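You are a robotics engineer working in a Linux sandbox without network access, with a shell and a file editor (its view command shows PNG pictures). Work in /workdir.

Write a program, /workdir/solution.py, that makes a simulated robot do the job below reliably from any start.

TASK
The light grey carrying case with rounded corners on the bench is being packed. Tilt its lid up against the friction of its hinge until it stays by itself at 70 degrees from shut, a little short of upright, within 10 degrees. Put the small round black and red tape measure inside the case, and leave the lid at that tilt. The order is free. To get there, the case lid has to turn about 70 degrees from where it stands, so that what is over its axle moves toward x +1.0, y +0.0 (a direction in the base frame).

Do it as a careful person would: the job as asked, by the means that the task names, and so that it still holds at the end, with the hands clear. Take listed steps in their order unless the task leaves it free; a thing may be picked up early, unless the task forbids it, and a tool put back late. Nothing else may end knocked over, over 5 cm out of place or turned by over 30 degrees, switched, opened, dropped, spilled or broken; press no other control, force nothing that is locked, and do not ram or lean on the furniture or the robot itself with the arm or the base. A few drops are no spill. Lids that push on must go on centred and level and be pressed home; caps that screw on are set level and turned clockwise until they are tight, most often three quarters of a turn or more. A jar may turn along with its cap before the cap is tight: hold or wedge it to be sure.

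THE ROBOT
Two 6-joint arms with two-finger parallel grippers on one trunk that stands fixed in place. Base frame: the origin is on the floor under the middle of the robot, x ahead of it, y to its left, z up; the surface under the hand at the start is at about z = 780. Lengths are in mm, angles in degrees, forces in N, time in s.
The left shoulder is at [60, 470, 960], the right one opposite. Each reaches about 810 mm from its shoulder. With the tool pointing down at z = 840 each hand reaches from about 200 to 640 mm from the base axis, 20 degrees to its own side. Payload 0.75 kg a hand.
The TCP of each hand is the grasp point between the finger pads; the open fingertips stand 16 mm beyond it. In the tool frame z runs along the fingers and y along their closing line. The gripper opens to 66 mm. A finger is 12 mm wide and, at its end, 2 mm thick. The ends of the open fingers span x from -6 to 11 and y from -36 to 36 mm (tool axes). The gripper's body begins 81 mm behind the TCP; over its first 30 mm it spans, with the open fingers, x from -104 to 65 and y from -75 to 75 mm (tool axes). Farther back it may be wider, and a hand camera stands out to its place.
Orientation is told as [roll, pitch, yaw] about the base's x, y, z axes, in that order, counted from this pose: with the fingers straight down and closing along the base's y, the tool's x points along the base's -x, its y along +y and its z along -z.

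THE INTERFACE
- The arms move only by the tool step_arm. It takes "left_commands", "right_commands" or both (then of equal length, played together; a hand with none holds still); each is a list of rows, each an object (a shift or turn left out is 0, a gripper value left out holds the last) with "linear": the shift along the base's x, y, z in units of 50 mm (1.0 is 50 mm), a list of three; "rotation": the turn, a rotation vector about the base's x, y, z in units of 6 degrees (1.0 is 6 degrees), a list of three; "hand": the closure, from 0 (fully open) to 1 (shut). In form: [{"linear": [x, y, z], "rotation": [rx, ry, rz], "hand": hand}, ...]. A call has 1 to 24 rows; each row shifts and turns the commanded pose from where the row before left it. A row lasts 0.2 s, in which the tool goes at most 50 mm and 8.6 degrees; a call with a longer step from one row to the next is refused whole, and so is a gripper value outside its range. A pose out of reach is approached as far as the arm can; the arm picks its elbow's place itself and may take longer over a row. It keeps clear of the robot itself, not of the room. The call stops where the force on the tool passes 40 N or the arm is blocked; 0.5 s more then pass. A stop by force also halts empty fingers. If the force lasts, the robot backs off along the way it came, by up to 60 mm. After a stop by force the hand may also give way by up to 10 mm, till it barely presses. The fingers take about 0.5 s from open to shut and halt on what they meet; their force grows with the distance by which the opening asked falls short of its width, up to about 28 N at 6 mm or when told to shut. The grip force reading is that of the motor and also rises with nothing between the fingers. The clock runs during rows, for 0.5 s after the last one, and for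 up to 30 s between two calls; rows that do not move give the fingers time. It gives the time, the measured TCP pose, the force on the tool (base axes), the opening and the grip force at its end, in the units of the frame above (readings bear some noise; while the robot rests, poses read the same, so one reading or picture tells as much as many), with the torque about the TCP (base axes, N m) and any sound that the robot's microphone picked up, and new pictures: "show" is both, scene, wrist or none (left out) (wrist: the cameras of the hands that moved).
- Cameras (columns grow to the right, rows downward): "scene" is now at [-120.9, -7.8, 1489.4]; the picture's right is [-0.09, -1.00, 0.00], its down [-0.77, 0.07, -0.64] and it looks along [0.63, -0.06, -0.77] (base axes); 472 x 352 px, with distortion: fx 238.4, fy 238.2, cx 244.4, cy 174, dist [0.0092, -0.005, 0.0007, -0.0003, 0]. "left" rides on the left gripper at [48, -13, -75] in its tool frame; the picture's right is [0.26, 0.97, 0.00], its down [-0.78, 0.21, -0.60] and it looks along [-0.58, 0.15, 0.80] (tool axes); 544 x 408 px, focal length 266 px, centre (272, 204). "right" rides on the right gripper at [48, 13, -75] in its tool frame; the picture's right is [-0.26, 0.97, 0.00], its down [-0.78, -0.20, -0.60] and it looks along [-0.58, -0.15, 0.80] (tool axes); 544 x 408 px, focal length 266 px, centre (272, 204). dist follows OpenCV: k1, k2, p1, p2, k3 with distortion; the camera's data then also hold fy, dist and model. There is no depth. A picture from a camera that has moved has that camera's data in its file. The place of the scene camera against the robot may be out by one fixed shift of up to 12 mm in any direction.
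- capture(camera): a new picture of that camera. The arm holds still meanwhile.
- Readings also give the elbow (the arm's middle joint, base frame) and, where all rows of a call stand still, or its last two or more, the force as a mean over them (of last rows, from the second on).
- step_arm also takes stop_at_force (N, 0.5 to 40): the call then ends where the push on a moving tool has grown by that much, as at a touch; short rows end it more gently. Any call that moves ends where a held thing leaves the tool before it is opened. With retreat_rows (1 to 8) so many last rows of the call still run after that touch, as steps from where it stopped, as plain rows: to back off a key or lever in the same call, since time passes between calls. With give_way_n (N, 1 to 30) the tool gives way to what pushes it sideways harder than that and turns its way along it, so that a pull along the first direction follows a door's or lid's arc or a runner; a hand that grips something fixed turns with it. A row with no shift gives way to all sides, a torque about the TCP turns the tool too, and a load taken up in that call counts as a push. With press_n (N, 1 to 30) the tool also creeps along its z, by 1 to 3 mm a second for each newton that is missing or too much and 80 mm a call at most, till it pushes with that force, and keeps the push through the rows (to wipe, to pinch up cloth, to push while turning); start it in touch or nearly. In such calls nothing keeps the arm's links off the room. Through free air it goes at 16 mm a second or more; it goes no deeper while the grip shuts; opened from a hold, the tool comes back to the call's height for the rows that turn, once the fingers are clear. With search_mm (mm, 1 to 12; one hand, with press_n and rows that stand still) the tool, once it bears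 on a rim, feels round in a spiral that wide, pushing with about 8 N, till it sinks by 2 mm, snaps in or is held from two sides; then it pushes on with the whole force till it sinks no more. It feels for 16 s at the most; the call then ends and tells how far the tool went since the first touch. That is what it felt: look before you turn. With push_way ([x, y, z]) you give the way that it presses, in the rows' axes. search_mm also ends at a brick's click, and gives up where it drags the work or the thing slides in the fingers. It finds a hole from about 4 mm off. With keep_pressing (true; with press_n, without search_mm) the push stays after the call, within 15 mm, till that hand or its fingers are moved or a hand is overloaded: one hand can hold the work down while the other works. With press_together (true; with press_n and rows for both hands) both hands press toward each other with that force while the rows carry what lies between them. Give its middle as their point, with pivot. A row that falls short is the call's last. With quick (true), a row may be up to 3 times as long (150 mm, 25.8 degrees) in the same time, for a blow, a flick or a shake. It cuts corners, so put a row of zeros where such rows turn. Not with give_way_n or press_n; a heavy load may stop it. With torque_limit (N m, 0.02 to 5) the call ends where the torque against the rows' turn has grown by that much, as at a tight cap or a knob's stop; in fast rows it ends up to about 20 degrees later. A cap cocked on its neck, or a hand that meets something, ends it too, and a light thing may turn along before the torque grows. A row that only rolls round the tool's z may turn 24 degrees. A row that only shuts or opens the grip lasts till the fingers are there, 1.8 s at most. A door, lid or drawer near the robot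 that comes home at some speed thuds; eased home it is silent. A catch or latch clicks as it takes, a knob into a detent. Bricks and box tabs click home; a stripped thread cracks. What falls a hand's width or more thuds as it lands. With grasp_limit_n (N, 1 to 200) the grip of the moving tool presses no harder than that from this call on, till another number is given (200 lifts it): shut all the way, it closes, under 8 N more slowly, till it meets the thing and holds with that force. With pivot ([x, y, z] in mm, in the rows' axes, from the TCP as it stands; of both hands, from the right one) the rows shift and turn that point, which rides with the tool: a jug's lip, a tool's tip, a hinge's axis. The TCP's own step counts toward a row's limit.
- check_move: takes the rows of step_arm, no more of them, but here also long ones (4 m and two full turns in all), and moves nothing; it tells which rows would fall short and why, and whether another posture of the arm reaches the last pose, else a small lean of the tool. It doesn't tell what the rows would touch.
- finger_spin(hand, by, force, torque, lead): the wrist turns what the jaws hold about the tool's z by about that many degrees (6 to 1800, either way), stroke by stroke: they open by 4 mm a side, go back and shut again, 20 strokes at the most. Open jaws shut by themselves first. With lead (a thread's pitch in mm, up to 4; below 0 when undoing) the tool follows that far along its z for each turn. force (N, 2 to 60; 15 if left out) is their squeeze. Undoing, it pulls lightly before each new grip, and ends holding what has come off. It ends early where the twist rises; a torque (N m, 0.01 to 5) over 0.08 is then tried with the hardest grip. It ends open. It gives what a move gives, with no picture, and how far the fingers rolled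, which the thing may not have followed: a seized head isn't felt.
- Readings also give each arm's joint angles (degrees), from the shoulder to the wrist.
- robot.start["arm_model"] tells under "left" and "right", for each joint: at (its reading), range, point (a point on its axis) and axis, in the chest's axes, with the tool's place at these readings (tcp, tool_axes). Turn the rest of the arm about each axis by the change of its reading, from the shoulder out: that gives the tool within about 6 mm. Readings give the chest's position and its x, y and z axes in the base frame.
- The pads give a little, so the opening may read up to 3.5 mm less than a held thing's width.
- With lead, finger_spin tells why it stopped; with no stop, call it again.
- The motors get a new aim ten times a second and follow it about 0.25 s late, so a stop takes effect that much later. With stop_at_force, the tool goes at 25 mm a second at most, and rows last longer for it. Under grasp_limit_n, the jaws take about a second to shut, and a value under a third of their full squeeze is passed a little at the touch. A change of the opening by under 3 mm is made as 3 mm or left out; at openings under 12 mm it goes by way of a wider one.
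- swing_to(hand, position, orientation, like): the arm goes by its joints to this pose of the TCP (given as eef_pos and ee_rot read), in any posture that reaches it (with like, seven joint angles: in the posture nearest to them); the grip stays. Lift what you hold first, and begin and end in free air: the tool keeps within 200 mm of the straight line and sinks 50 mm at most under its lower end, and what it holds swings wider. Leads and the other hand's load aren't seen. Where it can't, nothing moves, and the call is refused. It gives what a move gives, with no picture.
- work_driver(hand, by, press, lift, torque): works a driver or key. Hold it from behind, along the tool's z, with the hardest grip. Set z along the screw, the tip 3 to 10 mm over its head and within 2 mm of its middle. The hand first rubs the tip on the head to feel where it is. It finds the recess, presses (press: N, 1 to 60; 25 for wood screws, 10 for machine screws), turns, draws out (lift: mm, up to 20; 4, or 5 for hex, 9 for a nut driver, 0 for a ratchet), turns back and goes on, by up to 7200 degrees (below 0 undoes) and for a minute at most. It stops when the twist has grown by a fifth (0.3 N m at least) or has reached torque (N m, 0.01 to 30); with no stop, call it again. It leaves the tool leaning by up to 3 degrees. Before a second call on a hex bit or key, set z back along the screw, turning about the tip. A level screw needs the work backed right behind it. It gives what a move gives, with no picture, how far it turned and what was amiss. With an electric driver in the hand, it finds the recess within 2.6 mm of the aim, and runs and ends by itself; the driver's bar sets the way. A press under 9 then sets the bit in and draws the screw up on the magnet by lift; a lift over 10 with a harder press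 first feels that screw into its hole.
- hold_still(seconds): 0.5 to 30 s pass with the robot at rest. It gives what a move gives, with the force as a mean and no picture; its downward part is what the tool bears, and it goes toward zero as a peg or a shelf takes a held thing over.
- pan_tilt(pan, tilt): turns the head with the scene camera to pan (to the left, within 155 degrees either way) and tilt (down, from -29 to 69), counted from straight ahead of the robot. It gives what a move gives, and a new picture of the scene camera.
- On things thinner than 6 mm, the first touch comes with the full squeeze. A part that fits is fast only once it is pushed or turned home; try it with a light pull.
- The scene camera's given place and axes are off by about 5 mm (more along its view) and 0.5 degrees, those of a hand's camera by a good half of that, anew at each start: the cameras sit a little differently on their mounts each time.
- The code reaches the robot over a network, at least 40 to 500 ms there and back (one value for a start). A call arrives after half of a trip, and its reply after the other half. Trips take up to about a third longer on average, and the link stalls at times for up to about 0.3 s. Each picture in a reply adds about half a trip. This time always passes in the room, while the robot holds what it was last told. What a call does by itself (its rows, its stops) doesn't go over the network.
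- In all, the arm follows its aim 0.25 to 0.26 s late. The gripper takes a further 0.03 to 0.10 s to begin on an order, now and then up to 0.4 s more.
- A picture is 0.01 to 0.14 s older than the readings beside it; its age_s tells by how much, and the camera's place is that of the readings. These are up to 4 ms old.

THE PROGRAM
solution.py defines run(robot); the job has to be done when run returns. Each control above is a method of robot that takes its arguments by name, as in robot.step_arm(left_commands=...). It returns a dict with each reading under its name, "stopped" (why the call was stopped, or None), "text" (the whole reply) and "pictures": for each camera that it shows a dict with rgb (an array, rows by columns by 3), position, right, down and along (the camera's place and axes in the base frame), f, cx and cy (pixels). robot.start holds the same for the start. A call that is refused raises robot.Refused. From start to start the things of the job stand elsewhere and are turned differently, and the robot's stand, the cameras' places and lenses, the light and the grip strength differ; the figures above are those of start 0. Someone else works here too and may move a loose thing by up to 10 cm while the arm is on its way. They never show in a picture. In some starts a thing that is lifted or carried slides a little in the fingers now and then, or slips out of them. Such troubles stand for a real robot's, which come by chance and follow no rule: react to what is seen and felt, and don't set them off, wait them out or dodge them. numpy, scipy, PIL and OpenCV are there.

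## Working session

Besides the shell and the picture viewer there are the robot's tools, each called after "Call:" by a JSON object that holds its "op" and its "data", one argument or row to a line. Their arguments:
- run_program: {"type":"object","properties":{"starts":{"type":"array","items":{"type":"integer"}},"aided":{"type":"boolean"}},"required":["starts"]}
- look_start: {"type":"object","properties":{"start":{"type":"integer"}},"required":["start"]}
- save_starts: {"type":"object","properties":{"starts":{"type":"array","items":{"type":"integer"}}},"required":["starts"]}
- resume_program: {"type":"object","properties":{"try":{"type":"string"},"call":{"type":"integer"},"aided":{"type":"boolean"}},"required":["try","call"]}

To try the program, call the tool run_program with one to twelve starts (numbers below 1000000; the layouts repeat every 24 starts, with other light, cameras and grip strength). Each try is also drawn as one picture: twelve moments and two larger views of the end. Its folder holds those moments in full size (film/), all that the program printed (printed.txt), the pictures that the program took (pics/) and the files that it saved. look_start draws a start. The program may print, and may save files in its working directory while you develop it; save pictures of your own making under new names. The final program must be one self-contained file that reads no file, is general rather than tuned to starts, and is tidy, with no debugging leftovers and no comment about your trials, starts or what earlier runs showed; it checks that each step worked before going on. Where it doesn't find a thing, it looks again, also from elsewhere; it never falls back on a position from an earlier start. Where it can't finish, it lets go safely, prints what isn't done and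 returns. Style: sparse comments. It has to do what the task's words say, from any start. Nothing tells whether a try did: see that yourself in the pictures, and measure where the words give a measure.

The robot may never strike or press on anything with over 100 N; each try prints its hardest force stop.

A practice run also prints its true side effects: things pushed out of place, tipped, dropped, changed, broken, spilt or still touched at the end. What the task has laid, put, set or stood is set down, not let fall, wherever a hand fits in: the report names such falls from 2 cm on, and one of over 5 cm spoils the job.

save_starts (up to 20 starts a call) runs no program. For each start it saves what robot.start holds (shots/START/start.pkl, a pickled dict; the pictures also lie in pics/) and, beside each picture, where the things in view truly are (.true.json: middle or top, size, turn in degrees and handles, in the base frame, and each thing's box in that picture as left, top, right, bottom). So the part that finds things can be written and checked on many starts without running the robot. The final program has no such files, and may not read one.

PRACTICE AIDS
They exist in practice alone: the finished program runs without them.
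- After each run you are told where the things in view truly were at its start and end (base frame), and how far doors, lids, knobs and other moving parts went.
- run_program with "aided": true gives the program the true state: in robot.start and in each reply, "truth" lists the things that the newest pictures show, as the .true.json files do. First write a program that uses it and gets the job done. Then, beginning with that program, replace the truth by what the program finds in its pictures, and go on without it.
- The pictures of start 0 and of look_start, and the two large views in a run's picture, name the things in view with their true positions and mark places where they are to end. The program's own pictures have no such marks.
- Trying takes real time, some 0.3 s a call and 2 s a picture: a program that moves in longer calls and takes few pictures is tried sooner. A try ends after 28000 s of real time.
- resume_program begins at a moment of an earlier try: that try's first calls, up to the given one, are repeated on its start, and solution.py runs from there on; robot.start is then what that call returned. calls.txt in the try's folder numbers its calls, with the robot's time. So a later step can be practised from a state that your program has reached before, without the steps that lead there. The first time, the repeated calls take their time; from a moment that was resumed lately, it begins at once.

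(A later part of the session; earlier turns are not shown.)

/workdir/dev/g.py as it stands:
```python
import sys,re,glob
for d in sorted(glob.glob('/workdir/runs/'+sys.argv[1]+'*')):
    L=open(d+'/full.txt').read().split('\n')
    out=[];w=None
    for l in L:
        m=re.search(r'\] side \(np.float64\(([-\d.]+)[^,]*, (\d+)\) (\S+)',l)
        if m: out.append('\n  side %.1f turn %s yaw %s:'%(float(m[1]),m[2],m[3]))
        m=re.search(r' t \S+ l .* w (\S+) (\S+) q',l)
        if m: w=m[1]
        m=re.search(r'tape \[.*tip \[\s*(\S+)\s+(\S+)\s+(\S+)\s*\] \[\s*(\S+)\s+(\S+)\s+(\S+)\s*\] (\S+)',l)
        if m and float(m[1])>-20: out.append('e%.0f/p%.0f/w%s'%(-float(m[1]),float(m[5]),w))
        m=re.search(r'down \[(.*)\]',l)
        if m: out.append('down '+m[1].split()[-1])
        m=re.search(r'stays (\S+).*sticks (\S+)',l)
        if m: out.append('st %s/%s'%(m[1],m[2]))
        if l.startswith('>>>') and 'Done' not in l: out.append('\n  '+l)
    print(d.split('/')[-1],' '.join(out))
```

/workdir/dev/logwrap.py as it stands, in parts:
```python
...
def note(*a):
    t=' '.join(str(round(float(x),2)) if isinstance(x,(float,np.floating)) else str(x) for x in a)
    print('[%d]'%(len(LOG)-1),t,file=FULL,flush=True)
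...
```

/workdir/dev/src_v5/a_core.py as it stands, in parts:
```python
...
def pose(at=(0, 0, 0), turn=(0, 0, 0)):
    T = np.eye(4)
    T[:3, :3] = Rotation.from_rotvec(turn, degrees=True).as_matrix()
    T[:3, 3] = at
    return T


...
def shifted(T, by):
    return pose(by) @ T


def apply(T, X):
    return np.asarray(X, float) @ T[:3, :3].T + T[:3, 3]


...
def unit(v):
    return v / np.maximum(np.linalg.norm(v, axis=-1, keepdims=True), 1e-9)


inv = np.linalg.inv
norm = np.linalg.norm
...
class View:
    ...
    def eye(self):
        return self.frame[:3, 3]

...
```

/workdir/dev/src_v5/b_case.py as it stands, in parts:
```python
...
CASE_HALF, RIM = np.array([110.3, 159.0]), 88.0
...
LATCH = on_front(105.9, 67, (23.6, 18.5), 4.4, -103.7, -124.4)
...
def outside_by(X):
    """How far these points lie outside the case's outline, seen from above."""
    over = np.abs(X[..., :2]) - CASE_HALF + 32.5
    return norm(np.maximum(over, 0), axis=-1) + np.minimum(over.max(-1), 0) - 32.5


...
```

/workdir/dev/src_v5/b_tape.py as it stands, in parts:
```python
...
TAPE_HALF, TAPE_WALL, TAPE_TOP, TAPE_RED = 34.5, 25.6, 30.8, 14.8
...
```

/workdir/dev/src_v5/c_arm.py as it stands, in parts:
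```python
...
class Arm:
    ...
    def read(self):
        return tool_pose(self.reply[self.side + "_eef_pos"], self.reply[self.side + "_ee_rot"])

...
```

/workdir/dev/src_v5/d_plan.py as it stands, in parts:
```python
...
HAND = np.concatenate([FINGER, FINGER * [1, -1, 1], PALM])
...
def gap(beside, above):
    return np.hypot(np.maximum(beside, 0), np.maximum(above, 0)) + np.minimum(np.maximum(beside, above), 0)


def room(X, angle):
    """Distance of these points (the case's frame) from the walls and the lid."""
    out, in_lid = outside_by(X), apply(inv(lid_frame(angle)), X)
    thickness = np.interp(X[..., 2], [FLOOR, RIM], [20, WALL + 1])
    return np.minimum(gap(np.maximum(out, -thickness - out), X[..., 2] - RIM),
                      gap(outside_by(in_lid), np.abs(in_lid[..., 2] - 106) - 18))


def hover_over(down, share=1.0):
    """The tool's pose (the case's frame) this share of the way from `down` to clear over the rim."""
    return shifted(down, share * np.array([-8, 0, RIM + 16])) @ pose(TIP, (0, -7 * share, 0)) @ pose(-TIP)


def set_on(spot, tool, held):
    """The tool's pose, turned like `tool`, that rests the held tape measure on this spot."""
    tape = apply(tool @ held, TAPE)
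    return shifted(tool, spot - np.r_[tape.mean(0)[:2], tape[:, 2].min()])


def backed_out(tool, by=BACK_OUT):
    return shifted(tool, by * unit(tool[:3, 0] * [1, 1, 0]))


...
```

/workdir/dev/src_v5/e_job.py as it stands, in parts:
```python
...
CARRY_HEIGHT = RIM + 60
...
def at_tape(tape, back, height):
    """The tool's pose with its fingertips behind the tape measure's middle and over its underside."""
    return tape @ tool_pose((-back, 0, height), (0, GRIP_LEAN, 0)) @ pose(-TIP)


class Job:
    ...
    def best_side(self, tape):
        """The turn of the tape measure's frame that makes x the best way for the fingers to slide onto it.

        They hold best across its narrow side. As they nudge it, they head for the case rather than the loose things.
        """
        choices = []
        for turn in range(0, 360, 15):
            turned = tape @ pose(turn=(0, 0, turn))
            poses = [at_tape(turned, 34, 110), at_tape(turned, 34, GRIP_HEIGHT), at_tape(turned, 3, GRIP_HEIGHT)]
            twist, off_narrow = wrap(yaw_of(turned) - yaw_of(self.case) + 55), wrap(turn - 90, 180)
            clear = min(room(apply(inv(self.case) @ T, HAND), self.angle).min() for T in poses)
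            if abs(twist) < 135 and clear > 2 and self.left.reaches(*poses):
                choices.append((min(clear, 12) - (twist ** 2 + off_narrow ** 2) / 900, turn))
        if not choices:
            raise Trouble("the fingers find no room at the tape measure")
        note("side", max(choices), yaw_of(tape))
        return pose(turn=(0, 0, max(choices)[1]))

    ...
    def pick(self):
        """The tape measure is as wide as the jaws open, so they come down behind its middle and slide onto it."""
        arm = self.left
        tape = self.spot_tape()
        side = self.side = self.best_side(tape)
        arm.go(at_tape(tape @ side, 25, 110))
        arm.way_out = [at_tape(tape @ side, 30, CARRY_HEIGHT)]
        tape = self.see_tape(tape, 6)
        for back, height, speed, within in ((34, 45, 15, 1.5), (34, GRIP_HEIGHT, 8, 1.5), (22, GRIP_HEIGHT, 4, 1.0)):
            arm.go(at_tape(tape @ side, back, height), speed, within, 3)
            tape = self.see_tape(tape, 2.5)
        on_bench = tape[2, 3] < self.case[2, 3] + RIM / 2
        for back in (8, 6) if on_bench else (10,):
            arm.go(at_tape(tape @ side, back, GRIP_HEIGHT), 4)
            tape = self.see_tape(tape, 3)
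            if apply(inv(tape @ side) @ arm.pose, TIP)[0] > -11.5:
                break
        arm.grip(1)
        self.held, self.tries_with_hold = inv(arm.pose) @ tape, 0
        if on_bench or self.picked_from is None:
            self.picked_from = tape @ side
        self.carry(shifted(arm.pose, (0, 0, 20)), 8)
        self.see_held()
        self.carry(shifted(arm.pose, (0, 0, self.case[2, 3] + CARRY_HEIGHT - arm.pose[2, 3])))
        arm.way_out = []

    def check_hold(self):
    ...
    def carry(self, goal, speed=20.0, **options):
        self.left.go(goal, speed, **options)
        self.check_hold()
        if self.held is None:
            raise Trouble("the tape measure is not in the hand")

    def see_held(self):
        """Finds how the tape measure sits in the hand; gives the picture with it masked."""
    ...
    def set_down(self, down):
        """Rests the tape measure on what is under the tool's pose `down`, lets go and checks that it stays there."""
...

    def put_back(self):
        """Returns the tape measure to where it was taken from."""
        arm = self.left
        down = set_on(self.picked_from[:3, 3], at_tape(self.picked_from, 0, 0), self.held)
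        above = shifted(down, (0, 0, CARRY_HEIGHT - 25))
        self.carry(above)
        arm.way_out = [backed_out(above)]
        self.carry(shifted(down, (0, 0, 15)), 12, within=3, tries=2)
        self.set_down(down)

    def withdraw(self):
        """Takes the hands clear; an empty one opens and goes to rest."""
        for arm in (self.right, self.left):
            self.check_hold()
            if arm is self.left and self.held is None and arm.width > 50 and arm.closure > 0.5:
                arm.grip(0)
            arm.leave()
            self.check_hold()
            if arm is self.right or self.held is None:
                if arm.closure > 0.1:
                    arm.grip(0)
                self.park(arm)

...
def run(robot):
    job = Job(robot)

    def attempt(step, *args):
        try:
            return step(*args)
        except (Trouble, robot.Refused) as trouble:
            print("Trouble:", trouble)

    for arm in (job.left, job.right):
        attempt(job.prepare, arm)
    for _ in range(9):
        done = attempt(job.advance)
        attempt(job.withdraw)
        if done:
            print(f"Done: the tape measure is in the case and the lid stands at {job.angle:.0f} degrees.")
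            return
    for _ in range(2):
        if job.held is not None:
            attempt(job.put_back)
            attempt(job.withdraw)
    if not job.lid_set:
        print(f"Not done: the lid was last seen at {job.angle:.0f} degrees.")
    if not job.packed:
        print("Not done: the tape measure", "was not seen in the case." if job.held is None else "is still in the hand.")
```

```bash
cd /workdir && python3 dev/g.py 036; grep -E "TRUE (grey|case lid)|STAGE|>>>" runs/036_start2/full.txt | cut -c1-120 | awk 'NR>8' | head -60
```

```text
036_start0 
  side 11.9 turn 270 yaw 25.04: e10/p0/w65.9 e10/p1/w65.1 down 0.1 st 0.9/0.42 
  side 10.4 turn 240 yaw 86.29: e10/p-0/w65.9 e10/p-0/w65.1 down 0. st 0.83/0.4 
  side 8.3 turn 225 yaw 115.37: e11/p-0/w65.9 e11/p-0/w65.1 down 0.9 st 0.73/0.44 
  side 6.7 turn 225 yaw 131.07: e11/p-0/w65.9 e11/p0/w65.1 down -0.1 st 0.93/0.54 
  side 10.9 turn 255 yaw 75.49: e13/p0/w65.9 e12/p0/w65.9 e12/p0/w65.1 e12/p0/w65.1 e12/p0/w65.1 e12/p0/w65.1 down 1.5 st 0.5/0.25
036_start11 
  side 10.4 turn 240 yaw 87.42: e10/p-0/w66.0 e10/p-0/w65.1 
  >>> Trouble: the left arm: stopped in row 4 (left hand): the held thing left the tool; the commanded pose is now the measured one 
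  side 10.6 turn 240 yaw 83.34: e11/p0/w66.0 e11/p0/w65.1 
  >>> Trouble: the left arm: stopped in row 4 (left hand): the held thing left the tool; the commanded pose is now the measured one 
  side 10.6 turn 240 yaw 82.01: e11/p-0/w66.0 e11/p0/w65.1 down 0.3 st 0.93/0.52 
  side 8.2 turn 225 yaw 115.33: e11/p-0/w66.0 e11/p-0/w65.4 down 0.1 st 0.75/0.47 
  side 6.7 turn 225 yaw 130.89: e12/p0/w66.0 e11/p-0/w65.1 
  >>> Trouble: the left arm: stopped in row 10 (left hand): the force on the tool passed its limit at 40 N (the readings are from after the stop); the commanded pose is now the measured one 
  >>> Trouble: the left arm: stopped in row 7 (left hand): the force on the tool passed its limit at 45 N (the readings are from after the stop); the commanded pose is now the measured one e6/p2/w66.0 e8/p2/w66.0 
  >>> Trouble: the tape measure is not where it was e8/p6/w66.0 e8/p3/w66.0 
  >>> Trouble: the tape measure is not where it was 
  >>> Trouble: the left arm: stopped in row 7 (left hand): the force on the tool passed its limit at 49 N (the readings are from after the stop); the commanded pose is now the measured one 
  >>> Trouble: the left arm: stopped in row 6 (left hand): the force on the tool passed its limit at 45 N (the readings are from after the stop); the commanded pose is now the measured one 
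  >>> Not done: the tape measure is still in the hand.
036_start2 
  side 8.3 turn 225 yaw 116.5: e11/p0/w66.0 e11/p0/w65.1 down 0.1 st 0.79/0.47 
  side 6.8 turn 225 yaw 131.52: e11/p0/w66.0 e11/p-0/w65.1 down 13. down 11.8 
  >>> Trouble: something is in the way under the hand down 11.4 down 7.9 st 0.46/0.45 
  side -0.2 turn 225 yaw 128.79: e15/p0/w66.0 e12/p0/w66.0 e12/p0/w65.1 down 0.8 st 0.91/0.72 
  side 11.0 turn 255 yaw 72.76: e12/p0/w66.0 e12/p-0/w66.0 e12/p-0/w65.1 
  >>> Trouble: the left arm: stopped in row 5 (left hand): the held thing left the tool; the commanded pose is now the measured one 
  side 10.5 turn 240 yaw 81.66: e10/p-1/w66.0 e10/p-1/w65.1 e16/p-4/w61.7 e17/p-4/w61.7 e17/p-4/w61.7 down 0.6 st 0.59/0.44
[17]    TRUE grey carrying case [487.0, -89.0, 824.0] 0.0 0 None
[18]    TRUE case lid [524.0, -89.0, 945.0] None None 29.2
[18]    TRUE grey carrying case [488.0, -89.0, 824.0] 0.0 0 None
[19]    TRUE case lid [546.0, -89.0, 964.0] None None 43.7
[20]    TRUE case lid [569.0, -89.0, 975.0] None None 56.3
[21]    TRUE case lid [583.0, -89.0, 979.0] None None 63.7
[22]    TRUE case lid [599.0, -89.0, 982.0] None None 71.7
[50] side STAGE [345.9  68.8 778.8]
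[82] side STAGE [344.1  23.8 778.6]
[86]    TRUE case lid [599.0, -90.0, 982.0] None None 71.2
[86]    TRUE grey carrying case [489.0, -88.0, 824.0] -1.0 0 None
>>> Trouble: something is in the way under the hand
[87]    TRUE grey carrying case [490.0, -88.0, 824.0] -1.0 0 None
[88] side STAGE [335.4 -23.5 778.6]
[120]    TRUE case lid [601.0, -91.0, 982.0] None None 70.9
[120]    TRUE grey carrying case [492.0, -89.0, 824.0] -1.0 0 None
[122]    TRUE case lid [601.0, -91.0, 982.0] None None 70.8
[125]    TRUE case lid [616.0, -93.0, 982.0] None None 76.7
[125]    TRUE grey carrying case [496.0, -87.0, 824.0] -3.0 0 None
[125] side STAGE [431.6 181.6 778. ]
[148]    TRUE case lid [618.0, -101.0, 982.0] None None 77.0
[148]    TRUE grey carrying case [498.0, -92.0, 824.0] -4.0 0 None
[149]    TRUE case lid [613.0, -101.0, 982.0] None None 74.6
[150]    TRUE case lid [608.0, -100.0, 982.0] None None 71.7
[151]    TRUE case lid [603.0, -100.0, 981.0] None None 69.4
[152]    TRUE case lid [598.0, -99.0, 981.0] None None 66.6
>>> Trouble: the left arm: stopped in row 5 (left hand): the held thing left the tool; the commanded pose is now the mea
>>> Done: the tape measure is in the case and the lid stands at 66 degrees.
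```

View /workdir/runs/036_start11/film.png

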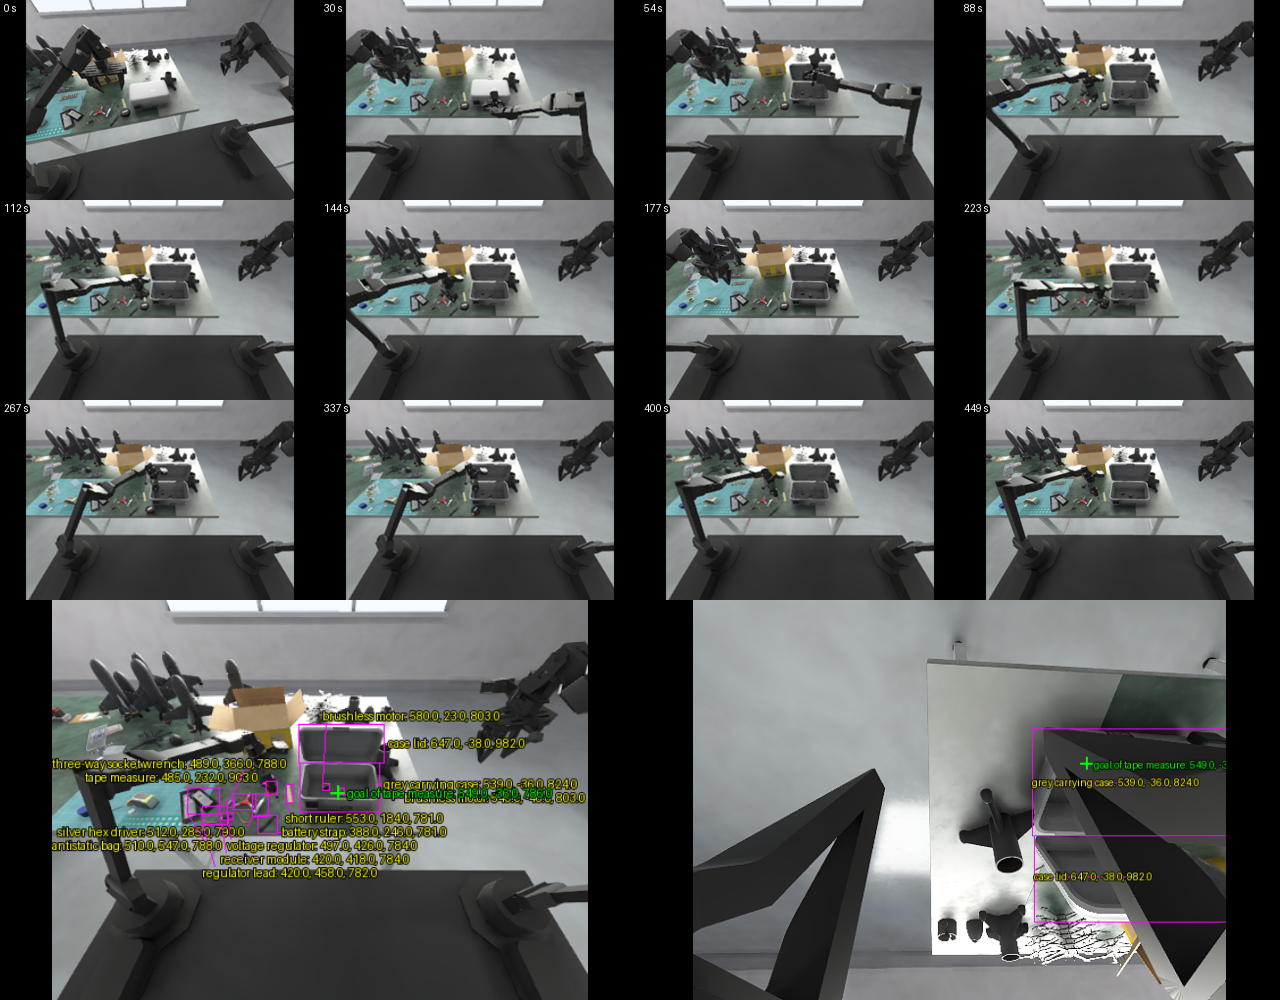

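```bash
cd /workdir && n=$(grep -n "row 10" runs/036_start11/full.txt | head -1 | cut -d: -f1); sed -n "$((n-22)),\$p" runs/036_start11/full.txt | grep -v "survey\|lid\|TRUE grey" | sed "s/\['stop.*//; s/None//g; s/stopped in.*//" | cut -c1-165 | head -110
```

```text
[173]     t 355.8 l [359.3, 79.0, 810.0] [-2.4, -6.3, -2.8] F [2.9, -1.0, -8.3] w 66.0 0.1 q [54, 35, 88, -4, 51, 53]  
[174] tape [392.   72.  782.3] tip [-33.1   1.   12.6] [ 0.3 -0.5 -0.6] 0.79
[175]     t 358.0 l [370.4, 77.2, 809.1] [-2.5, -6.1, -2.4] F [-12.4, 14.0, 2.0] w 66.0 0.1 q [53, 36, 86, -4, 52, 52]  
[176] tape [391.8  72.2 782.6] tip [-21.7   0.   11.3] [ 0.2 -0.4 -0. ] 0.79
[177]     t 360.2 l [383.1, 75.3, 808.9] [-2.8, -5.5, -2.6] F [-13.0, 14.9, 2.2] w 66.0 0.0 q [52, 38, 82, -3, 54, 50]  
[177]    TRUE tape measure [393.0, 71.0, 795.0] -50.0 0 
[178] tape [394.   71.8 782.6] tip [-11.5  -0.4  11.2] [-0.1  0.3  0.5] 0.78
[179]     t 362.4 l [383.6, 75.2, 809.0] [-2.7, -5.5, -2.8] F [-11.9, 12.8, 2.0] w 65.1 20.1 q [52, 38, 82, -3, 54, 50]  
[179]    TRUE tape measure [393.0, 71.0, 796.0] -50.0 0 
[180]     t 364.4 l [383.1, 76.1, 825.8] [-2.7, -5.5, -2.7] F [0.1, -1.0, -12.0] w 65.1 20.5 q [52, 36, 82, -3, 56, 50]  
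[180]    TRUE tape measure [393.0, 72.0, 813.0] -50.0 0 
[181] tape [394.1  73.  799.5] tip [-11.4  -0.5  11.1] [-0.2 -0.   0.5] 0.82
[182]     t 367.0 l [383.6, 73.5, 927.6] [-2.8, -5.3, -3.5] F [1.0, -0.8, -10.6] w 64.5 18.5 q [52, 30, 73, -2, 72, 48]  
[182]    TRUE tape measure [395.0, 71.0, 907.0] -67.0 60 
[182] side STAGE [389.6  29.3 782.6]
[183]     t 368.5 l [376.9, 30.9, 930.4] [-2.6, -5.4, -4.3] F [-12.5, 20.0, -5.1] w 62.9 20.1 q [55, 36, 61, -3, 77, 51]  
[183]    TRUE tape measure [389.0, 28.0, 908.0] -65.0 62 
[184]     t 371.3 l [382.0, 34.4, 839.1] [-3.1, -7.5, -2.8] F [6.1, -5.2, 19.0] w 63.2 20.9 q [55, 40, 72, -5, 61, 54]  
[184]    TRUE tape measure [393.0, 30.0, 816.0] -70.0 68 
[185]     t 372.6 l [383.4, 33.7, 839.2] [-3.5, -7.1, -2.6] F [-11.7, 21.1, 21.6] w 63.2 20.4 q [55, 40, 72, -4, 61, 54]  
[185]    TRUE tape measure [394.0, 29.0, 816.0] -72.0 69 
[186]     t 375.2 l [390.4, 32.5, 837.5] [-4.9, -8.0, -1.9] F [-4.8, 6.7, -0.4] w 64.5 21.8 q [54, 41, 72, -4, 59, 54] 
[186]    TRUE tape measure [400.0, 28.0, 816.0] -81.0 79 
>>> Trouble: the left arm: 
[187]     t 377.5 l [367.1, 27.6, 915.0] [-3.9, -3.2, -4.0] F [0.1, 1.2, -11.1] w 64.2 22.2 q [55, 36, 64, 0, 75, 51]  
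[187]    TRUE tape measure [376.0, 24.0, 892.0] -85.0 81 
[188]    TRUE tape measure [376.0, 24.0, 893.0] -84.0 81 
[188] side STAGE [483.5 223.  782.6]
[189]     t 390.9 l [479.0, 227.7, 934.5] [-5.5, -10.4, -57.2] F [-7.0, 2.7, -6.9] w 64.2 22.1 q [26, 23, 82, 11, 68, -35]  
[189]    TRUE tape measure [482.0, 218.0, 910.0] -140.0 82 
[190]     t 394.0 l [480.2, 227.2, 839.8] [-3.4, -10.3, -58.2] F [-1.5, 0.6, 19.1] w 63.9 22.4 q [27, 30, 91, 10, 53, -38]  
[190]    TRUE tape measure [482.0, 218.0, 813.0] -151.0 90 
[191]     t 395.3 l [480.4, 227.5, 836.4] [-2.6, -10.8, -58.3] F [6.3, -6.1, 29.9] w 65.1 22.0 q [27, 30, 92, 10, 51, -38]  
[192]     t 397.3 l [480.7, 226.7, 834.9] [-1.9, -11.4, -58.8] F [-7.4, 2.7, 1.1] w 66.0 22.3 q [27, 30, 92, 10, 50, -38] 
[192]    TRUE tape measure [483.0, 218.0, 813.0] -151.0 90 
>>> Trouble: the left arm: 
[193]     t 399.9 l [480.0, 241.4, 917.1] [-0.6, -8.7, -59.0] F [0.6, -0.6, -11.3] w 66.0 22.1 q [26, 23, 87, 6, 64, -35]  
[193]    TRUE tape measure [484.0, 235.0, 896.0] -154.0 93 
[194]    TRUE tape measure [484.0, 235.0, 897.0] -154.0 93 
[195]     t 413.6 l [437.1, 157.0, 917.9] [-0.9, -21.8, -0.2] F [-10.6, 13.5, -3.5] w 66.0 22.1 q [46, 20, 94, -19, 52, 55]  
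[195]    TRUE tape measure [451.0, 152.0, 903.0] -74.0 75 
[196] tape [450.8 157.2 896.5] tip [-6.3 -3.2 11.7] [-2.9  2.   7. ] 0.34
[196] tape [451.7 147.6 893.5] tip [-7.5  1.2 15.6] [16.1  2.5  9. ] 0.3
>>> Trouble: the tape measure is not where it was
[198]     t 426.5 l [436.6, 157.0, 918.6] [-1.9, -20.9, 0.7] F [11.3, -12.8, -5.8] w 66.0 22.0 q [45, 20, 93, -17, 52, 54]  
[198]    TRUE tape measure [450.0, 152.0, 903.0] -75.0 77 
[199] tape [453.1 153.7 894.6] tip [-8.3 -0.8 15. ] [ 5.   5.8 -0.7] 0.26
[199] tape [451.6 147.9 893.7] tip [-8.2 -0.1 15.8] [18.   2.6 10.4] 0.27
>>> Trouble: the tape measure is not where it was
[200]     t 430.8 l [484.2, 230.8, 936.5] [-3.0, -11.9, -57.8] F [-16.6, 6.8, -4.2] w 66.0 22.3 q [26, 22, 84, 10, 66, -36]  
[200]    TRUE tape measure [487.0, 223.0, 914.0] -150.0 90 
[201]     t 433.8 l [481.8, 234.1, 834.4] [-1.5, -10.1, -58.3] F [2.1, 1.3, 19.7] w 66.0 22.0 q [26, 30, 92, 9, 50, -37]  
[201]    TRUE tape measure [484.0, 226.0, 813.0] -151.0 90 
[202]     t 434.9 l [484.0, 232.9, 834.5] [-1.7, -10.9, -57.8] F [-24.9, 13.5, 22.9] w 66.0 21.4 q [26, 30, 92, 9, 50, -37]  
[202]    TRUE tape measure [486.0, 224.0, 813.0] -150.0 90 
[203]     t 436.8 l [484.5, 232.6, 834.5] [-1.3, -11.3, -57.8] F [-7.5, 1.9, 0.8] w 66.0 22.1 q [26, 30, 92, 9, 49, -37] 
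[203]    TRUE tape measure [487.0, 224.0, 813.0] -151.0 90 
>>> Trouble: the left arm: 
[204]     t 439.4 l [482.3, 237.3, 928.0] [-1.7, -10.1, -58.4] F [0.5, -0.6, -11.5] w 66.0 21.7 q [26, 22, 85, 8, 65, -35]  
[204]    TRUE tape measure [485.0, 230.0, 906.0] -152.0 91 
[205]     t 440.5 l [480.6, 230.3, 930.1] [-3.1, -9.7, -58.2] F [-16.0, 8.4, -4.7] w 66.0 22.1 q [26, 23, 83, 8, 67, -35]  
[205]    TRUE tape measure [483.0, 224.0, 908.0] -152.0 92 
[206]     t 443.2 l [481.5, 233.0, 834.2] [-1.9, -10.5, -57.8] F [1.2, 0.0, 21.3] w 66.0 22.1 q [26, 30, 92, 9, 50, -37]  
[206]    TRUE tape measure [483.0, 225.0, 813.0] -151.0 90 
[207]     t 444.4 l [485.0, 231.4, 834.1] [-1.7, -10.9, -57.1] F [-17.1, 10.3, 23.0] w 66.0 22.1 q [26, 30, 92, 9, 50, -36]  
[207]    TRUE tape measure [487.0, 223.0, 813.0] -150.0 90 
[208]     t 446.3 l [485.2, 231.2, 834.5] [-1.3, -11.5, -57.3] F [-8.2, 4.0, -1.7] w 66.0 21.9 q [26, 30, 92, 9, 49, -36] 
[208]    TRUE tape measure [487.0, 222.0, 813.0] -150.0 90 
>>> Trouble: the left arm: 
[209]     t 448.6 l [482.0, 238.6, 924.1] [-2.0, -9.3, -58.4] F [-0.9, -0.5, -10.2] w 66.0 22.3 q [26, 23, 85, 7, 66, -35]  
[209]    TRUE tape measure [485.0, 232.0, 903.0] -153.0 92 
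>>> Not done: the tape measure is still in the hand.
```

```bash
cd /workdir && awk '{k=substr($1,2,length($1)-2)+0; if((k>=104 && k<=127)||(k>=142&&k<=149)) print}' runs/036_start2/full.txt | grep -v "survey" | sed "s/\['stop.*//; s/None//g; s/stopped in.*//; s/ q \[.*//" | cut -c1-130
```

```text
[104]     t 226.5 l [297.3, 29.8, 955.7] [-1.7, 2.8, -42.5] F [10.7, -19.0, 0.3] w 66.0 0.0
[105] spot [356.6 -31.8 780. ] [367.2 -27.7 777.6]
[105] side (np.float64(-0.19866476564426971), 225) 128.79
[106]     t 230.4 l [343.4, -21.8, 900.2] [1.3, -4.0, -3.7] F [2.0, -2.9, 4.0] w 66.0 0.0
[107] tape [368.8 -26.3 778.1] tip [-26.8  -0.  105.2] [0.5 0.1 0.2] 0.79
[108]     t 232.7 l [335.1, -17.9, 841.8] [1.4, -4.1, -3.3] F [1.2, -1.2, 4.6] w 66.0 0.1
[109]     t 233.7 l [336.7, -18.9, 838.2] [1.1, -4.1, -3.2] F [-12.7, 19.9, 1.4] w 66.0 0.0
[110]     t 234.9 l [337.3, -20.4, 841.3] [0.9, -4.1, -3.2] F [-1.6, 0.9, -7.9] w 66.0 0.1
[111] tape [369.  -26.8 777.9] tip [-33.6  -0.3  46.4] [-0.   0.   0.8] 0.79
[112]     t 237.4 l [337.3, -18.7, 807.0] [1.1, -4.2, -3.6] F [2.6, -2.8, 5.6] w 66.0 0.1
[113] tape [369.9 -26.2 778.1] tip [-34.6   0.6  12.2] [-0.   0.5 -0.4] 0.7
[114]     t 239.3 l [350.2, -19.6, 805.6] [1.0, -4.5, -3.2] F [-13.8, 22.7, 1.8] w 66.0 0.0
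[115]     t 240.3 l [349.6, -21.5, 808.2] [1.1, -4.5, -3.3] F [-7.8, 14.6, 1.9] w 66.0 0.1
[116]     t 241.5 l [349.2, -20.6, 805.6] [1.2, -4.6, -3.3] F [9.0, -16.4, -6.7] w 66.0 0.0
[117] tape [369.8 -26.5 777.8] tip [-22.3   0.5  11.2] [0.2 0.2 0.2] 0.72
[118]     t 243.8 l [356.6, -23.9, 804.1] [1.2, -4.2, -2.5] F [-18.5, 23.4, 4.1] w 66.0 0.1
[118]    TRUE tape measure [364.0, -36.0, 795.0] 128.0 0 
[119] tape [370.  -27.2 778.3] tip [-14.8  -0.9   8.9] [0.3 0.3 0.9] 0.68
[120]     t 245.5 l [360.1, -26.2, 805.1] [0.5, -4.0, -1.8] F [-21.6, 27.3, 3.1] w 66.0 0.2
[120]    TRUE case lid [601.0, -91.0, 982.0]   70.9
[120]    TRUE tape measure [364.0, -38.0, 795.0] 127.0 0 
[120]    TRUE grey carrying case [492.0, -89.0, 824.0] -1.0 0 
[121] tape [370.7 -29.5 778. ] tip [-12.2  -0.8  10.1] [-0.3  0.   2.2] 0.77
[122]     t 247.2 l [360.3, -26.2, 805.2] [0.4, -3.9, -1.8] F [-18.0, 23.1, 2.8] w 65.1 32.1
[122]    TRUE case lid [601.0, -91.0, 982.0]   70.8
[122]    TRUE tape measure [365.0, -38.0, 796.0] 127.0 0 
[123]     t 249.0 l [362.6, -25.4, 819.8] [0.4, -3.5, -1.2] F [0.3, -1.6, -11.3] w 65.1 31.6
[123]    TRUE tape measure [367.0, -37.0, 810.0] 128.0 0 
[124] tape [373.1 -28.7 792.5] tip [-12.1  -0.7  10.2] [0.  0.1 2.7] 0.75
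[125]     t 251.4 l [364.0, -23.4, 897.0] [2.0, -1.9, -1.8] F [-0.8, 1.3, -10.0] w 65.1 31.8
[125]    TRUE case lid [616.0, -93.0, 982.0]   76.7
[125]    TRUE tape measure [369.0, -33.0, 886.0] 128.0 3 
[125]    TRUE grey carrying case [496.0, -87.0, 824.0] -3.0 0 
[125] side STAGE [431.6 181.6 778. ]
[126]     t 254.6 l [430.6, 189.3, 953.0] [-3.6, -9.3, -56.0] F [15.7, -11.3, -1.8] w 65.1 31.9
[126]    TRUE tape measure [435.0, 174.0, 942.0] 73.0 3 
[127]     t 258.0 l [424.3, 189.4, 822.2] [-4.1, -6.1, -55.8] F [2.4, -1.0, 3.4] w 65.1 32.2
[127]    TRUE tape measure [427.0, 173.0, 810.0] 72.0 1 
[142]     t 297.0 r [294.8, -72.1, 941.5] [-1.7, -44.1, 16.0] F [-2.6, -12.1, 1.5] w 66.0 0.0
[143] case [507.5 -75.3 782. ] [-1.  -0.1 -0.6] 0.84 774 [ 5.8  2.2 -0.1]
[144]     t 300.4 r [486.8, -222.1, 1000.8] [-12.1, -71.1, 13.9] F [-9.3, -7.3, 1.4] w 66.0 0.0
[145]     t 302.0 r [530.0, -225.2, 1018.6] [-15.0, -71.0, 16.1] F [-11.7, -7.8, 0.2] w 66.0 0.1
[146]     t 303.2 r [533.0, -222.6, 1028.2] [-10.6, -72.5, 11.4] F [2.4, -1.2, -7.6] w 66.0 0.0
[147]     t 305.4 r [571.4, -225.8, 1035.9] [-12.0, -72.5, 12.7] F [-11.9, -6.1, 0.4] w 66.0 0.1
[148]     t 307.2 r [571.1, -222.1, 1035.3] [-10.9, -72.4, 12.0] F [-8.8, -4.1, 1.3] w 7.8 33.1
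[148]    TRUE case lid [618.0, -101.0, 982.0]   77.0
[148]    TRUE grey carrying case [498.0, -92.0, 824.0] -4.0 0 
[149]     t 308.6 r [564.1, -221.5, 1034.7] [-11.2, -72.3, 12.2] F [15.5, 12.2, -3.8] w 7.8 33.5
[149]    TRUE case lid [613.0, -101.0, 982.0]   74.6
```

```bash
cd /workdir && python3 - <<'E'
p='src/d_plan.py'
s=open(p).read()
s=s.replace('''def hover_over(down, share=1.0):''','''def room_at_latch(X):
    over = np.maximum(LATCH.min(0) - X, X - LATCH.max(0))
    return gap(norm(np.maximum(over[:, :2], 0), axis=1), X[:, 2] - RIM)


def out_from_under(case, tape):
    """The shift that lets the tape measure rise clear of the case's rim and latch, which overhang its walls."""
    at = apply(inv(case), tape[:3, 3])
    away = unit(outside_by(at + np.eye(3)) - outside_by(at))
    return max(TAPE_HALF + 24 - outside_by(at), 0) * case[:3, :3] @ away


def hover_over(down, share=1.0):''')
open(p,'w').write(s)

p='src/e_job.py'
s=open(p).read()
s=s.replace('''            clear = min(room(apply(inv(self.case) @ T, HAND), self.angle).min() for T in poses)
''','''            hand = np.concatenate([apply(inv(self.case) @ T, HAND) for T in poses])
            clear = min(room(hand, self.angle).min(), room_at_latch(hand).min())
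''')
s=s.replace('''        self.carry(shifted(arm.pose, (0, 0, 20)), 8)
        self.see_held()
        self.carry(shifted(arm.pose, (0, 0, self.case[2, 3] + CARRY_HEIGHT - arm.pose[2, 3])))
        arm.way_out = []
''','''        lifted = shifted(arm.pose, on_bench * out_from_under(self.case, tape) + (0, 0, 20))
        above = shifted(lifted, (0, 0, self.case[2, 3] + CARRY_HEIGHT - lifted[2, 3]))
        arm.way_out = [above]
        self.carry(lifted, 8)
        self.see_held()
        self.carry(above)
        arm.way_out = []
''')
s=s.replace('''            self.picked_from = tape @ side
''','''            self.picked_from = shifted(tape @ side, aside)
''').replace('''        if on_bench or self.picked_from is None:''','''        aside = out_from_under(self.case, tape) if on_bench else np.zeros(3)
        if on_bench or self.picked_from is None:''').replace('on_bench * out_from_under(self.case, tape) + (0, 0, 20)','aside + (0, 0, 20)')
old=s[s.index('    def put_back(self):'):s.index('    def withdraw(self):')]
new='''    def put_back(self):
        """Returns the tape measure to where it was taken from. It may have turned in the fingers, so the hand feels its way down."""
        arm = self.left
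        down = set_on(self.picked_from[:3, 3], at_tape(self.picked_from, 0, 0), self.held)
        above = shifted(down, (0, 0, CARRY_HEIGHT - 25))
        self.carry(above)
        arm.way_out = [backed_out(above)]
        self.carry(shifted(down, (0, 0, 50)), 12, within=3, tries=2)
        for height in range(40, -1, -10):
            self.carry(shifted(down, (0, 0, height)), 6, free=False)
            if arm.pose[2, 3] > down[2, 3] + height + 6:
                down = arm.pose
                break
        self.set_down(down)

'''
s=s.replace(old,new).replace('for _ in range(9):','for _ in range(12):')
open(p,'w').write(s)
E
sed -n '/    def pick(self)/,/    def check_hold/p' src/e_job.py
cat > dev/x9.py <<'E'

PLACES=[(-150,160),(-170,105),(-158,40),(-40,203)]
_put=Job.put_in
def _new_put(self):
    if PLACES:
        x,y=PLACES.pop(0)
        at=apply(self.case,(x,y,0)); at[2]=self.picked_from[2,3]
        self.picked_from=pose(at,(0,0,-5 if x<-140 else -85))
        note('side STAGE',at)
        self.put_back()
        return
    _put(self)
Job.put_in=_new_put
E
./build.sh dev/x9.py
```

```text
    def pick(self):
        """The tape measure is as wide as the jaws open, so they come down behind its middle and slide onto it."""
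        arm = self.left
        tape = self.spot_tape()
        side = self.side = self.best_side(tape)
        arm.go(at_tape(tape @ side, 25, 110))
        arm.way_out = [at_tape(tape @ side, 30, CARRY_HEIGHT)]
        tape = self.see_tape(tape, 6)
        for back, height, speed, within in ((34, 45, 15, 1.5), (34, GRIP_HEIGHT, 8, 1.5), (22, GRIP_HEIGHT, 4, 1.0)):
            arm.go(at_tape(tape @ side, back, height), speed, within, 3)
            tape = self.see_tape(tape, 2.5)
        on_bench = tape[2, 3] < self.case[2, 3] + RIM / 2
        for back in (8, 6) if on_bench else (10,):
            arm.go(at_tape(tape @ side, back, GRIP_HEIGHT), 4)
            tape = self.see_tape(tape, 3)
            if apply(inv(tape @ side) @ arm.pose, TIP)[0] > -11.5:
                break
        arm.grip(1)
        self.held, self.tries_with_hold = inv(arm.pose) @ tape, 0
        aside = out_from_under(self.case, tape) if on_bench else np.zeros(3)
        if on_bench or self.picked_from is None:
            self.picked_from = shifted(tape @ side, aside)
        lifted = shifted(arm.pose, aside + (0, 0, 20))
        above = shifted(lifted, (0, 0, self.case[2, 3] + CARRY_HEIGHT - lifted[2, 3]))
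        arm.way_out = [above]
        self.carry(lifted, 8)
        self.see_held()
        self.carry(above)
        arm.way_out = []

    def check_hold(self):
```

Call:
{"op": "run_program", "data": {
  "starts": [2,11,7],
  "aided": true
}}

```text
start 2: the program ran to its end; ended at 434 s after 236 calls; force stops 0; side effects: none; picture: runs/037_start2/film.png
truly, at the start (base frame, mm): case lid middle [492.0, -90.0, 894.0], turned to -0.0 degrees (shut 0.0, open 105.0); tape measure middle [394.0, 144.0, 796.0], turned 116.0 degrees; regulator lead middle [370.0, 407.0, 782.0]; receiver module middle [371.0, 368.0, 784.0], turned 120.0 degrees; antistatic bag middle [431.0, 540.0, 786.0], turned 180.0 degrees; antistatic bag middle [460.0, 497.0, 788.0], turned 180.0 degrees; voltage regulator middle [447.0, 376.0, 784.0], turned 160.0 degrees; grey carrying case middle [483.0, -90.0, 824.0], turned 0.0 degrees; receiver lead middle [365.0, 302.0, 782.0]
truly, at the end (base frame, mm): case lid middle [599.0, -89.0, 982.0], turned to 71.8 degrees (shut 0.0, open 105.0); tape measure middle [476.0, -19.0, 801.0], turned 55.0 degrees; grey carrying case top [497.0, -89.0, 786.0], turned 0.0 degrees; receiver module middle [371.0, 368.0, 784.0], turned 120.0 degrees; regulator lead middle [370.0, 407.0, 782.0]; receiver lead middle [365.0, 302.0, 782.0]; voltage regulator middle [447.0, 376.0, 784.0], turned 160.0 degrees; three-way socket wrench middle [439.0, 316.0, 788.0], turned 112.0 degrees; silver hex driver middle [462.0, 234.0, 790.0], turned -14.0 degrees; antistatic bag middle [460.0, 497.0, 788.0], turned 180.0 degrees; antistatic bag middle [431.0, 540.0, 786.0], turned 180.0 degrees; battery strap middle [338.0, 196.0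, 781.0], its own corners [[381.0, 177.0, 781.0], [307.0, 229.0, 781.0], [296.0, 217.0, 779.0], [371.0, 165.0, 781.0]], 100% lying open
truly, parts that move: case lid turns from 0 (shut) to 105 (open) degrees: -0 at the start, -0 to 71.9 on the way, 71.8 at the end
Done: the tape measure is in the case and the lid stands at 75 degrees.

start 11: the program ran to its end; ended at 619 s after 310 calls; force stops 0; side effects: none; picture: runs/037_start11/film.png
truly, at the start (base frame, mm): case lid middle [542.0, -40.0, 894.0], turned to -0.0 degrees (shut 0.0, open 105.0); tape measure middle [436.0, 166.0, 795.0], turned -92.0 degrees; battery strap middle [388.0, 246.0, 781.0], its own corners [[431.0, 227.0, 781.0], [356.0, 279.0, 781.0], [346.0, 267.0, 779.0], [421.0, 215.0, 781.0]], 100% lying open
truly, at the end (base frame, mm): case lid middle [648.0, -39.0, 982.0], turned to 70.7 degrees (shut 0.0, open 105.0); tape measure middle [519.0, 32.0, 801.0], turned -45.0 degrees; grey carrying case top [549.0, -36.0, 786.0], turned -1.0 degrees; receiver module middle [420.0, 418.0, 784.0], turned 120.0 degrees; receiver lead middle [414.0, 352.0, 782.0]; regulator lead middle [420.0, 458.0, 782.0]; battery strap middle [388.0, 246.0, 781.0], its own corners [[431.0, 227.0, 781.0], [356.0, 279.0, 781.0], [346.0, 267.0, 779.0], [421.0, 215.0, 781.0]], 100% lying open; silver hex driver middle [512.0, 285.0, 790.0], turned -14.0 degrees; three-way socket wrench middle [489.0, 366.0, 788.0], turned 112.0 degrees; antistatic bag middle [510.0, 547.0, 788.0], turned 180.0 degrees
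truly, parts that move: case lid turns from 0 (shut) to 105 (open) degrees: -0 at the start, -0 to 70.7 on the way, 70.7 at the end
Trouble: the left arm: stopped in row 5 (left hand): the held thing left the tool; the commanded pose is now the measured one
Trouble: the left arm: stopped in row 6 (left hand): the held thing left the tool; the commanded pose is now the measured one
Trouble: the tape measure is not where it was
Done: the tape measure is in the case and the lid stands at 72 degrees.

start 7: the program ran to its end; ended at 593 s after 319 calls; force stops 0; side effects: none; picture: runs/037_start7/film.png
truly, at the start (base frame, mm): case lid middle [492.0, -40.0, 894.0], turned to -0.0 degrees (shut 0.0, open 105.0); tape measure middle [398.0, 186.0, 795.0], turned -126.0 degrees; regulator lead middle [370.0, 457.0, 782.0]; receiver module middle [371.0, 418.0, 784.0], turned 120.0 degrees; receiver lead middle [365.0, 352.0, 782.0]; voltage regulator middle [447.0, 426.0, 784.0], turned 160.0 degrees; antistatic bag middle [460.0, 547.0, 788.0], turned 180.0 degrees; three-way socket wrench middle [439.0, 366.0, 788.0], turned 112.0 degrees; antistatic bag middle [431.0, 590.0, 786.0], turned 180.0 degrees; silver hex driver middle [462.0, 284.0, 790.0], turned -14.0 degrees
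truly, at the end (base frame, mm): case lid middle [595.0, -39.0, 982.0], turned to 70.0 degrees (shut 0.0, open 105.0); tape measure middle [465.0, 30.0, 801.0], turned -91.0 degrees; grey carrying case top [497.0, -38.0, 786.0], turned -1.0 degrees; receiver module middle [371.0, 418.0, 784.0], turned 120.0 degrees; receiver lead middle [365.0, 352.0, 782.0]; regulator lead middle [370.0, 457.0, 782.0]; three-way socket wrench middle [439.0, 366.0, 788.0], turned 112.0 degrees; silver hex driver middle [462.0, 284.0, 790.0], turned -14.0 degrees; voltage regulator middle [447.0, 426.0, 784.0], turned 160.0 degrees; battery strap middle [338.0, 246.0, 781.0], its own corners [[381.0, 227.0, 781.0], [306.0, 279.0, 781.0], [296.0, 267.0, 779.0], [371.0, 215.0, 781.0]], 100% lying open; servo lead middle [474.0, 353.0, 782.0]; antistatic bag middle [460.0, 547.0, 788.0], turned 180.0 degrees; antistatic bag middle [431.0, 590.0, 786.0], turned 180.0 degrees; rubber bung middle [480.0, 232.0, 784.0], turned -180.0 degrees
truly, parts that move: case lid turns from 0 (shut) to 105 (open) degrees: -0 at the start, -0 to 70.4 on the way, 70 at the end; right carton flap turns from 0 (shut) to 150 (open) degrees: 39.9 at the start, 39.9 to 39.9 on the way, 39.9 at the end
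Trouble: the tape measure is not where it was
Trouble: the tape measure is not where it was
Trouble: the tape measure is not where it was
Trouble: the left arm: stopped in row 4 (left hand): the held thing left the tool; the commanded pose is now the measured one
Done: the tape measure is in the case and the lid stands at 72 degrees.
```

```bash
cd /workdir && python3 dev/g.py 037 | cut -c1-150; for r in 7 11; do echo == $r; grep -B6 "not where it was" runs/037_start$r/full.txt | grep -v "survey" | sed "s/\['stop.*//; s/None//g; s/stopped in.*//; s/ q \[.*//" | cut -c1-130; done; grep -h "\] lid" runs/037_start2/full.txt
```

```text
037_start11 
  side 10.4 turn 240 yaw 86.79: e10/p0/w66.0 e11/p0/w65.1 
  >>> Trouble: the left arm: stopped in row 5 (left hand): the held thing left the tool; the commanded pose is now the measured one 
  side 10.6 turn 240 yaw 82.77: e20/p-0/w66.0 e11/p-0/w66.0 e10/p-0/w65.4 down -0.4 st 0.93/0.5 
  side 8.2 turn 225 yaw 115.25: e11/p-0/w66.0 e11/p-0/w65.4 
  >>> Trouble: the left arm: stopped in row 6 (left hand): the held thing left the tool; the commanded pose is now the measured one 
  side 7.8 turn 225 yaw 119.98: e11/p0/w66.0 e11/p-0/w65.1 down 0.7 st 0.8/0.41 
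  side 6.7 turn 225 yaw 130.06: e11/p0/w66.0 e11/p0/w65.1 down 0.9 st 0.66/0.42 
  side 6.2 turn 225 yaw 135.1: 
  >>> Trouble: the tape measure is not where it was 
  side 6.3 turn 225 yaw 133.79: e11/p0/w66.0 e12/p0/w65.1 down 0.6 st 0.74/0.71 
  side 8.9 turn 225 yaw 51.14: e13/p-0/w66.0 e12/p0/w66.0 e12/p0/w65.1 e11/p-1/w65.1 e15/p-0/w62.9 e15/p-1/w62.9 down 1.5 st 0.95/0.52
037_start2 
  side 8.3 turn 225 yaw 116.68: e11/p-0/w66.0 e10/p-1/w65.1 down -0.3 st 0.89/0.42 
  side 6.7 turn 225 yaw 132.94: e10/p-0/w66.0 e10/p-0/w65.1 down -0.5 st 0.69/0.42 
  side 6.6 turn 225 yaw 133.29: e11/p0/w66.0 e11/p-0/w65.1 down -0.3 st 0.63/0.48 
  side 6.9 turn 225 yaw 131.4: e11/p-0/w66.0 e12/p0/w65.1 down 1.9 st 0.75/0.46 
  side 8.8 turn 225 yaw 51.14: e12/p0/w66.0 e12/p0/w66.0 e11/p-0/w65.1 e11/p-1/w65.1 e11/p-1/w65.1 e11/p-0/w65.1 down 0.7 st 0.96/0.3
037_start7 
  side 11.7 turn 255 yaw 55.83: e12/p0/w65.9 e12/p0/w65.9 e11/p-0/w65.1 down -0.3 st 0.83/0.56 
  side 8.7 turn 225 yaw 110.05: e12/p-0/w65.9 e12/p0/w65.9 e11/p-0/w65.1 down -0.1 st 0.75/0.5 
  side 6.8 turn 225 yaw 131.1: e12/p-0/w65.9 e11/p-1/w65.1 down -0.2 st 0.71/0.42 
  side 6.4 turn 240 yaw 129.07: e11/p-0/w65.9 e11/p-0/w65.9 
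  >>> Trouble: the tape measure is not where it was 
  side 6.1 turn 240 yaw 130.83: e11/p-0/w65.9 e11/p-0/w65.9 
  >>> Trouble: the tape measure is not where it was 
  side 6.3 turn 240 yaw 129.76: e11/p0/w65.9 e14/p4/w65.1 e14/p4/w65.1 
  >>> Trouble: the tape measure is not where it was down 3.1 down 3. st 0.78/0.51 
  side 11.4 turn 255 yaw 31.25: e13/p-1/w65.9 e12/p-0/w65.9 e11/p-2/w65.1 
  >>> Trouble: the left arm: stopped in row 4 (left hand): the held thing left the tool; the commanded pose is now the measured one 
  side 11.9 turn 270 yaw 42.95: e10/p-0/w65.9 e10/p-0/w65.1 e10/p-0/w65.1 e15/p-2/w62.8 e15/p-1/w62.8 down 0.5 st 0.74/0.65
== 7
[172]     t 303.1 l [327.6, -4.5, 807.8] [1.1, -11.2, 8.9] F [8.7, -17.8, -5.2] w 65.9 0.1
[173] tape [344.3   1.7 776.9] tip [-20.8  -0.1  12.8] [ 0.3  0.1 -0.2] 0.61
[174]     t 305.2 l [337.8, -3.0, 806.2] [0.9, -11.1, 8.7] F [-11.0, 16.6, 3.1] w 65.9 0.1
[174]    TRUE tape measure [345.0, -3.0, 795.0] -51.0 0 
[175] tape [345.2   1.1 776.8] tip [-11.2   0.2  11.1] [-0.3 -0.1 -0.1] 0.58
[175] tape [345.1   1.1 776.9] tip [-11.1   0.2  11. ] [-0.4 -0.4 -0.1] 0.55
>>> Trouble: the tape measure is not where it was
--
[199]     t 360.3 l [327.6, -1.5, 806.0] [1.4, -11.5, 7.4] F [8.5, -17.1, -4.3] w 65.9 0.1
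[200] tape [345.3   3.5 776.5] tip [-21.5   1.   11.5] [ 0.2 -0.1 -0.2] 0.65
[201]     t 362.4 l [339.3, -1.0, 807.7] [1.4, -11.4, 7.3] F [-13.1, 21.5, 2.2] w 65.9 0.1
[201]    TRUE tape measure [346.0, -1.0, 795.0] -52.0 0 
[202] tape [347.    3.2 776.9] tip [-11.4   0.2  12.6] [-0.2 -0.2 -0.8] 0.57
[202] tape [346.9   3.4 776.9] tip [-11.4   0.1  12.6] [-0.5 -0.2 -0.9] 0.6
>>> Trouble: the tape measure is not where it was
--
[224]     t 409.3 l [342.4, 1.4, 806.4] [1.3, -11.2, 6.7] F [-9.6, 16.4, 2.4] w 65.1 30.9
[224]    TRUE tape measure [350.0, 1.0, 796.0] -52.0 0 
[225]     t 411.1 l [325.2, 2.6, 820.7] [1.9, -11.0, 6.6] F [11.5, -20.9, -8.0] w 65.1 31.7
[225]    TRUE tape measure [332.0, 3.0, 810.0] -52.0 1 
[226] tape [335.6   8.4 790.2] tip [-13.7  -0.8  13.4] [-1.7  3.9  1. ] 0.57
[226] tape [335.4   7.7 790.2] tip [-13.5  -0.5  13.3] [-0.6  3.5  1.3] 0.57
>>> Trouble: the tape measure is not where it was
== 11
[208]     t 414.2 l [361.7, 10.2, 809.6] [-1.8, -5.7, 1.0] F [1.8, -3.3, 5.6] w 66.0 0.0
[209] tape [398.    7.8 782.9] tip [-34.9  -0.6  12.1] [-0.4 -0.1 -0.6] 0.67
[210]     t 416.4 l [374.0, 11.6, 808.0] [-1.3, -5.5, 1.6] F [-12.5, 18.4, 0.7] w 66.0 0.0
[211]     t 417.5 l [374.5, 10.2, 810.3] [-1.4, -5.5, 1.2] F [-5.4, 6.1, 2.8] w 66.0 0.0
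[212] tape [397.5   8.4 782.3] tip [-21.7  -0.7  13.4] [ 0.2  0.  -0.3] 0.59
[212] tape [396.9   7.8 782.7] tip [-21.2  -0.2  12.8] [ 0.9 -0.4 -0.4] 0.59
>>> Trouble: the tape measure is not where it was
[30] lid 72.0 [0.69, 0.77, 0.77, 0.76, 0.79, 0.77, 0.77, 0.74, 0.74]
[69] lid 72.0 [0.69, 0.75, 0.79, 0.78, 0.83, 0.82, 0.76, 0.77, 0.77]
[105] lid 72.0 [0.7, 0.77, 0.77, 0.76, 0.8, 0.77, 0.78, 0.75, 0.77]
[141] lid 73.5 [0.67, 0.73, 0.73, 0.77, 0.83, 0.84, 0.77, 0.76, 0.75]
[189] lid 72.0 [0.73, 0.77, 0.76, 0.77, 0.81, 0.78, 0.8, 0.8, 0.77]
[235] lid 75.0 [0.71, 0.77, 0.75, 0.75, 0.79, 0.78, 0.8, 0.78, 0.75]
```

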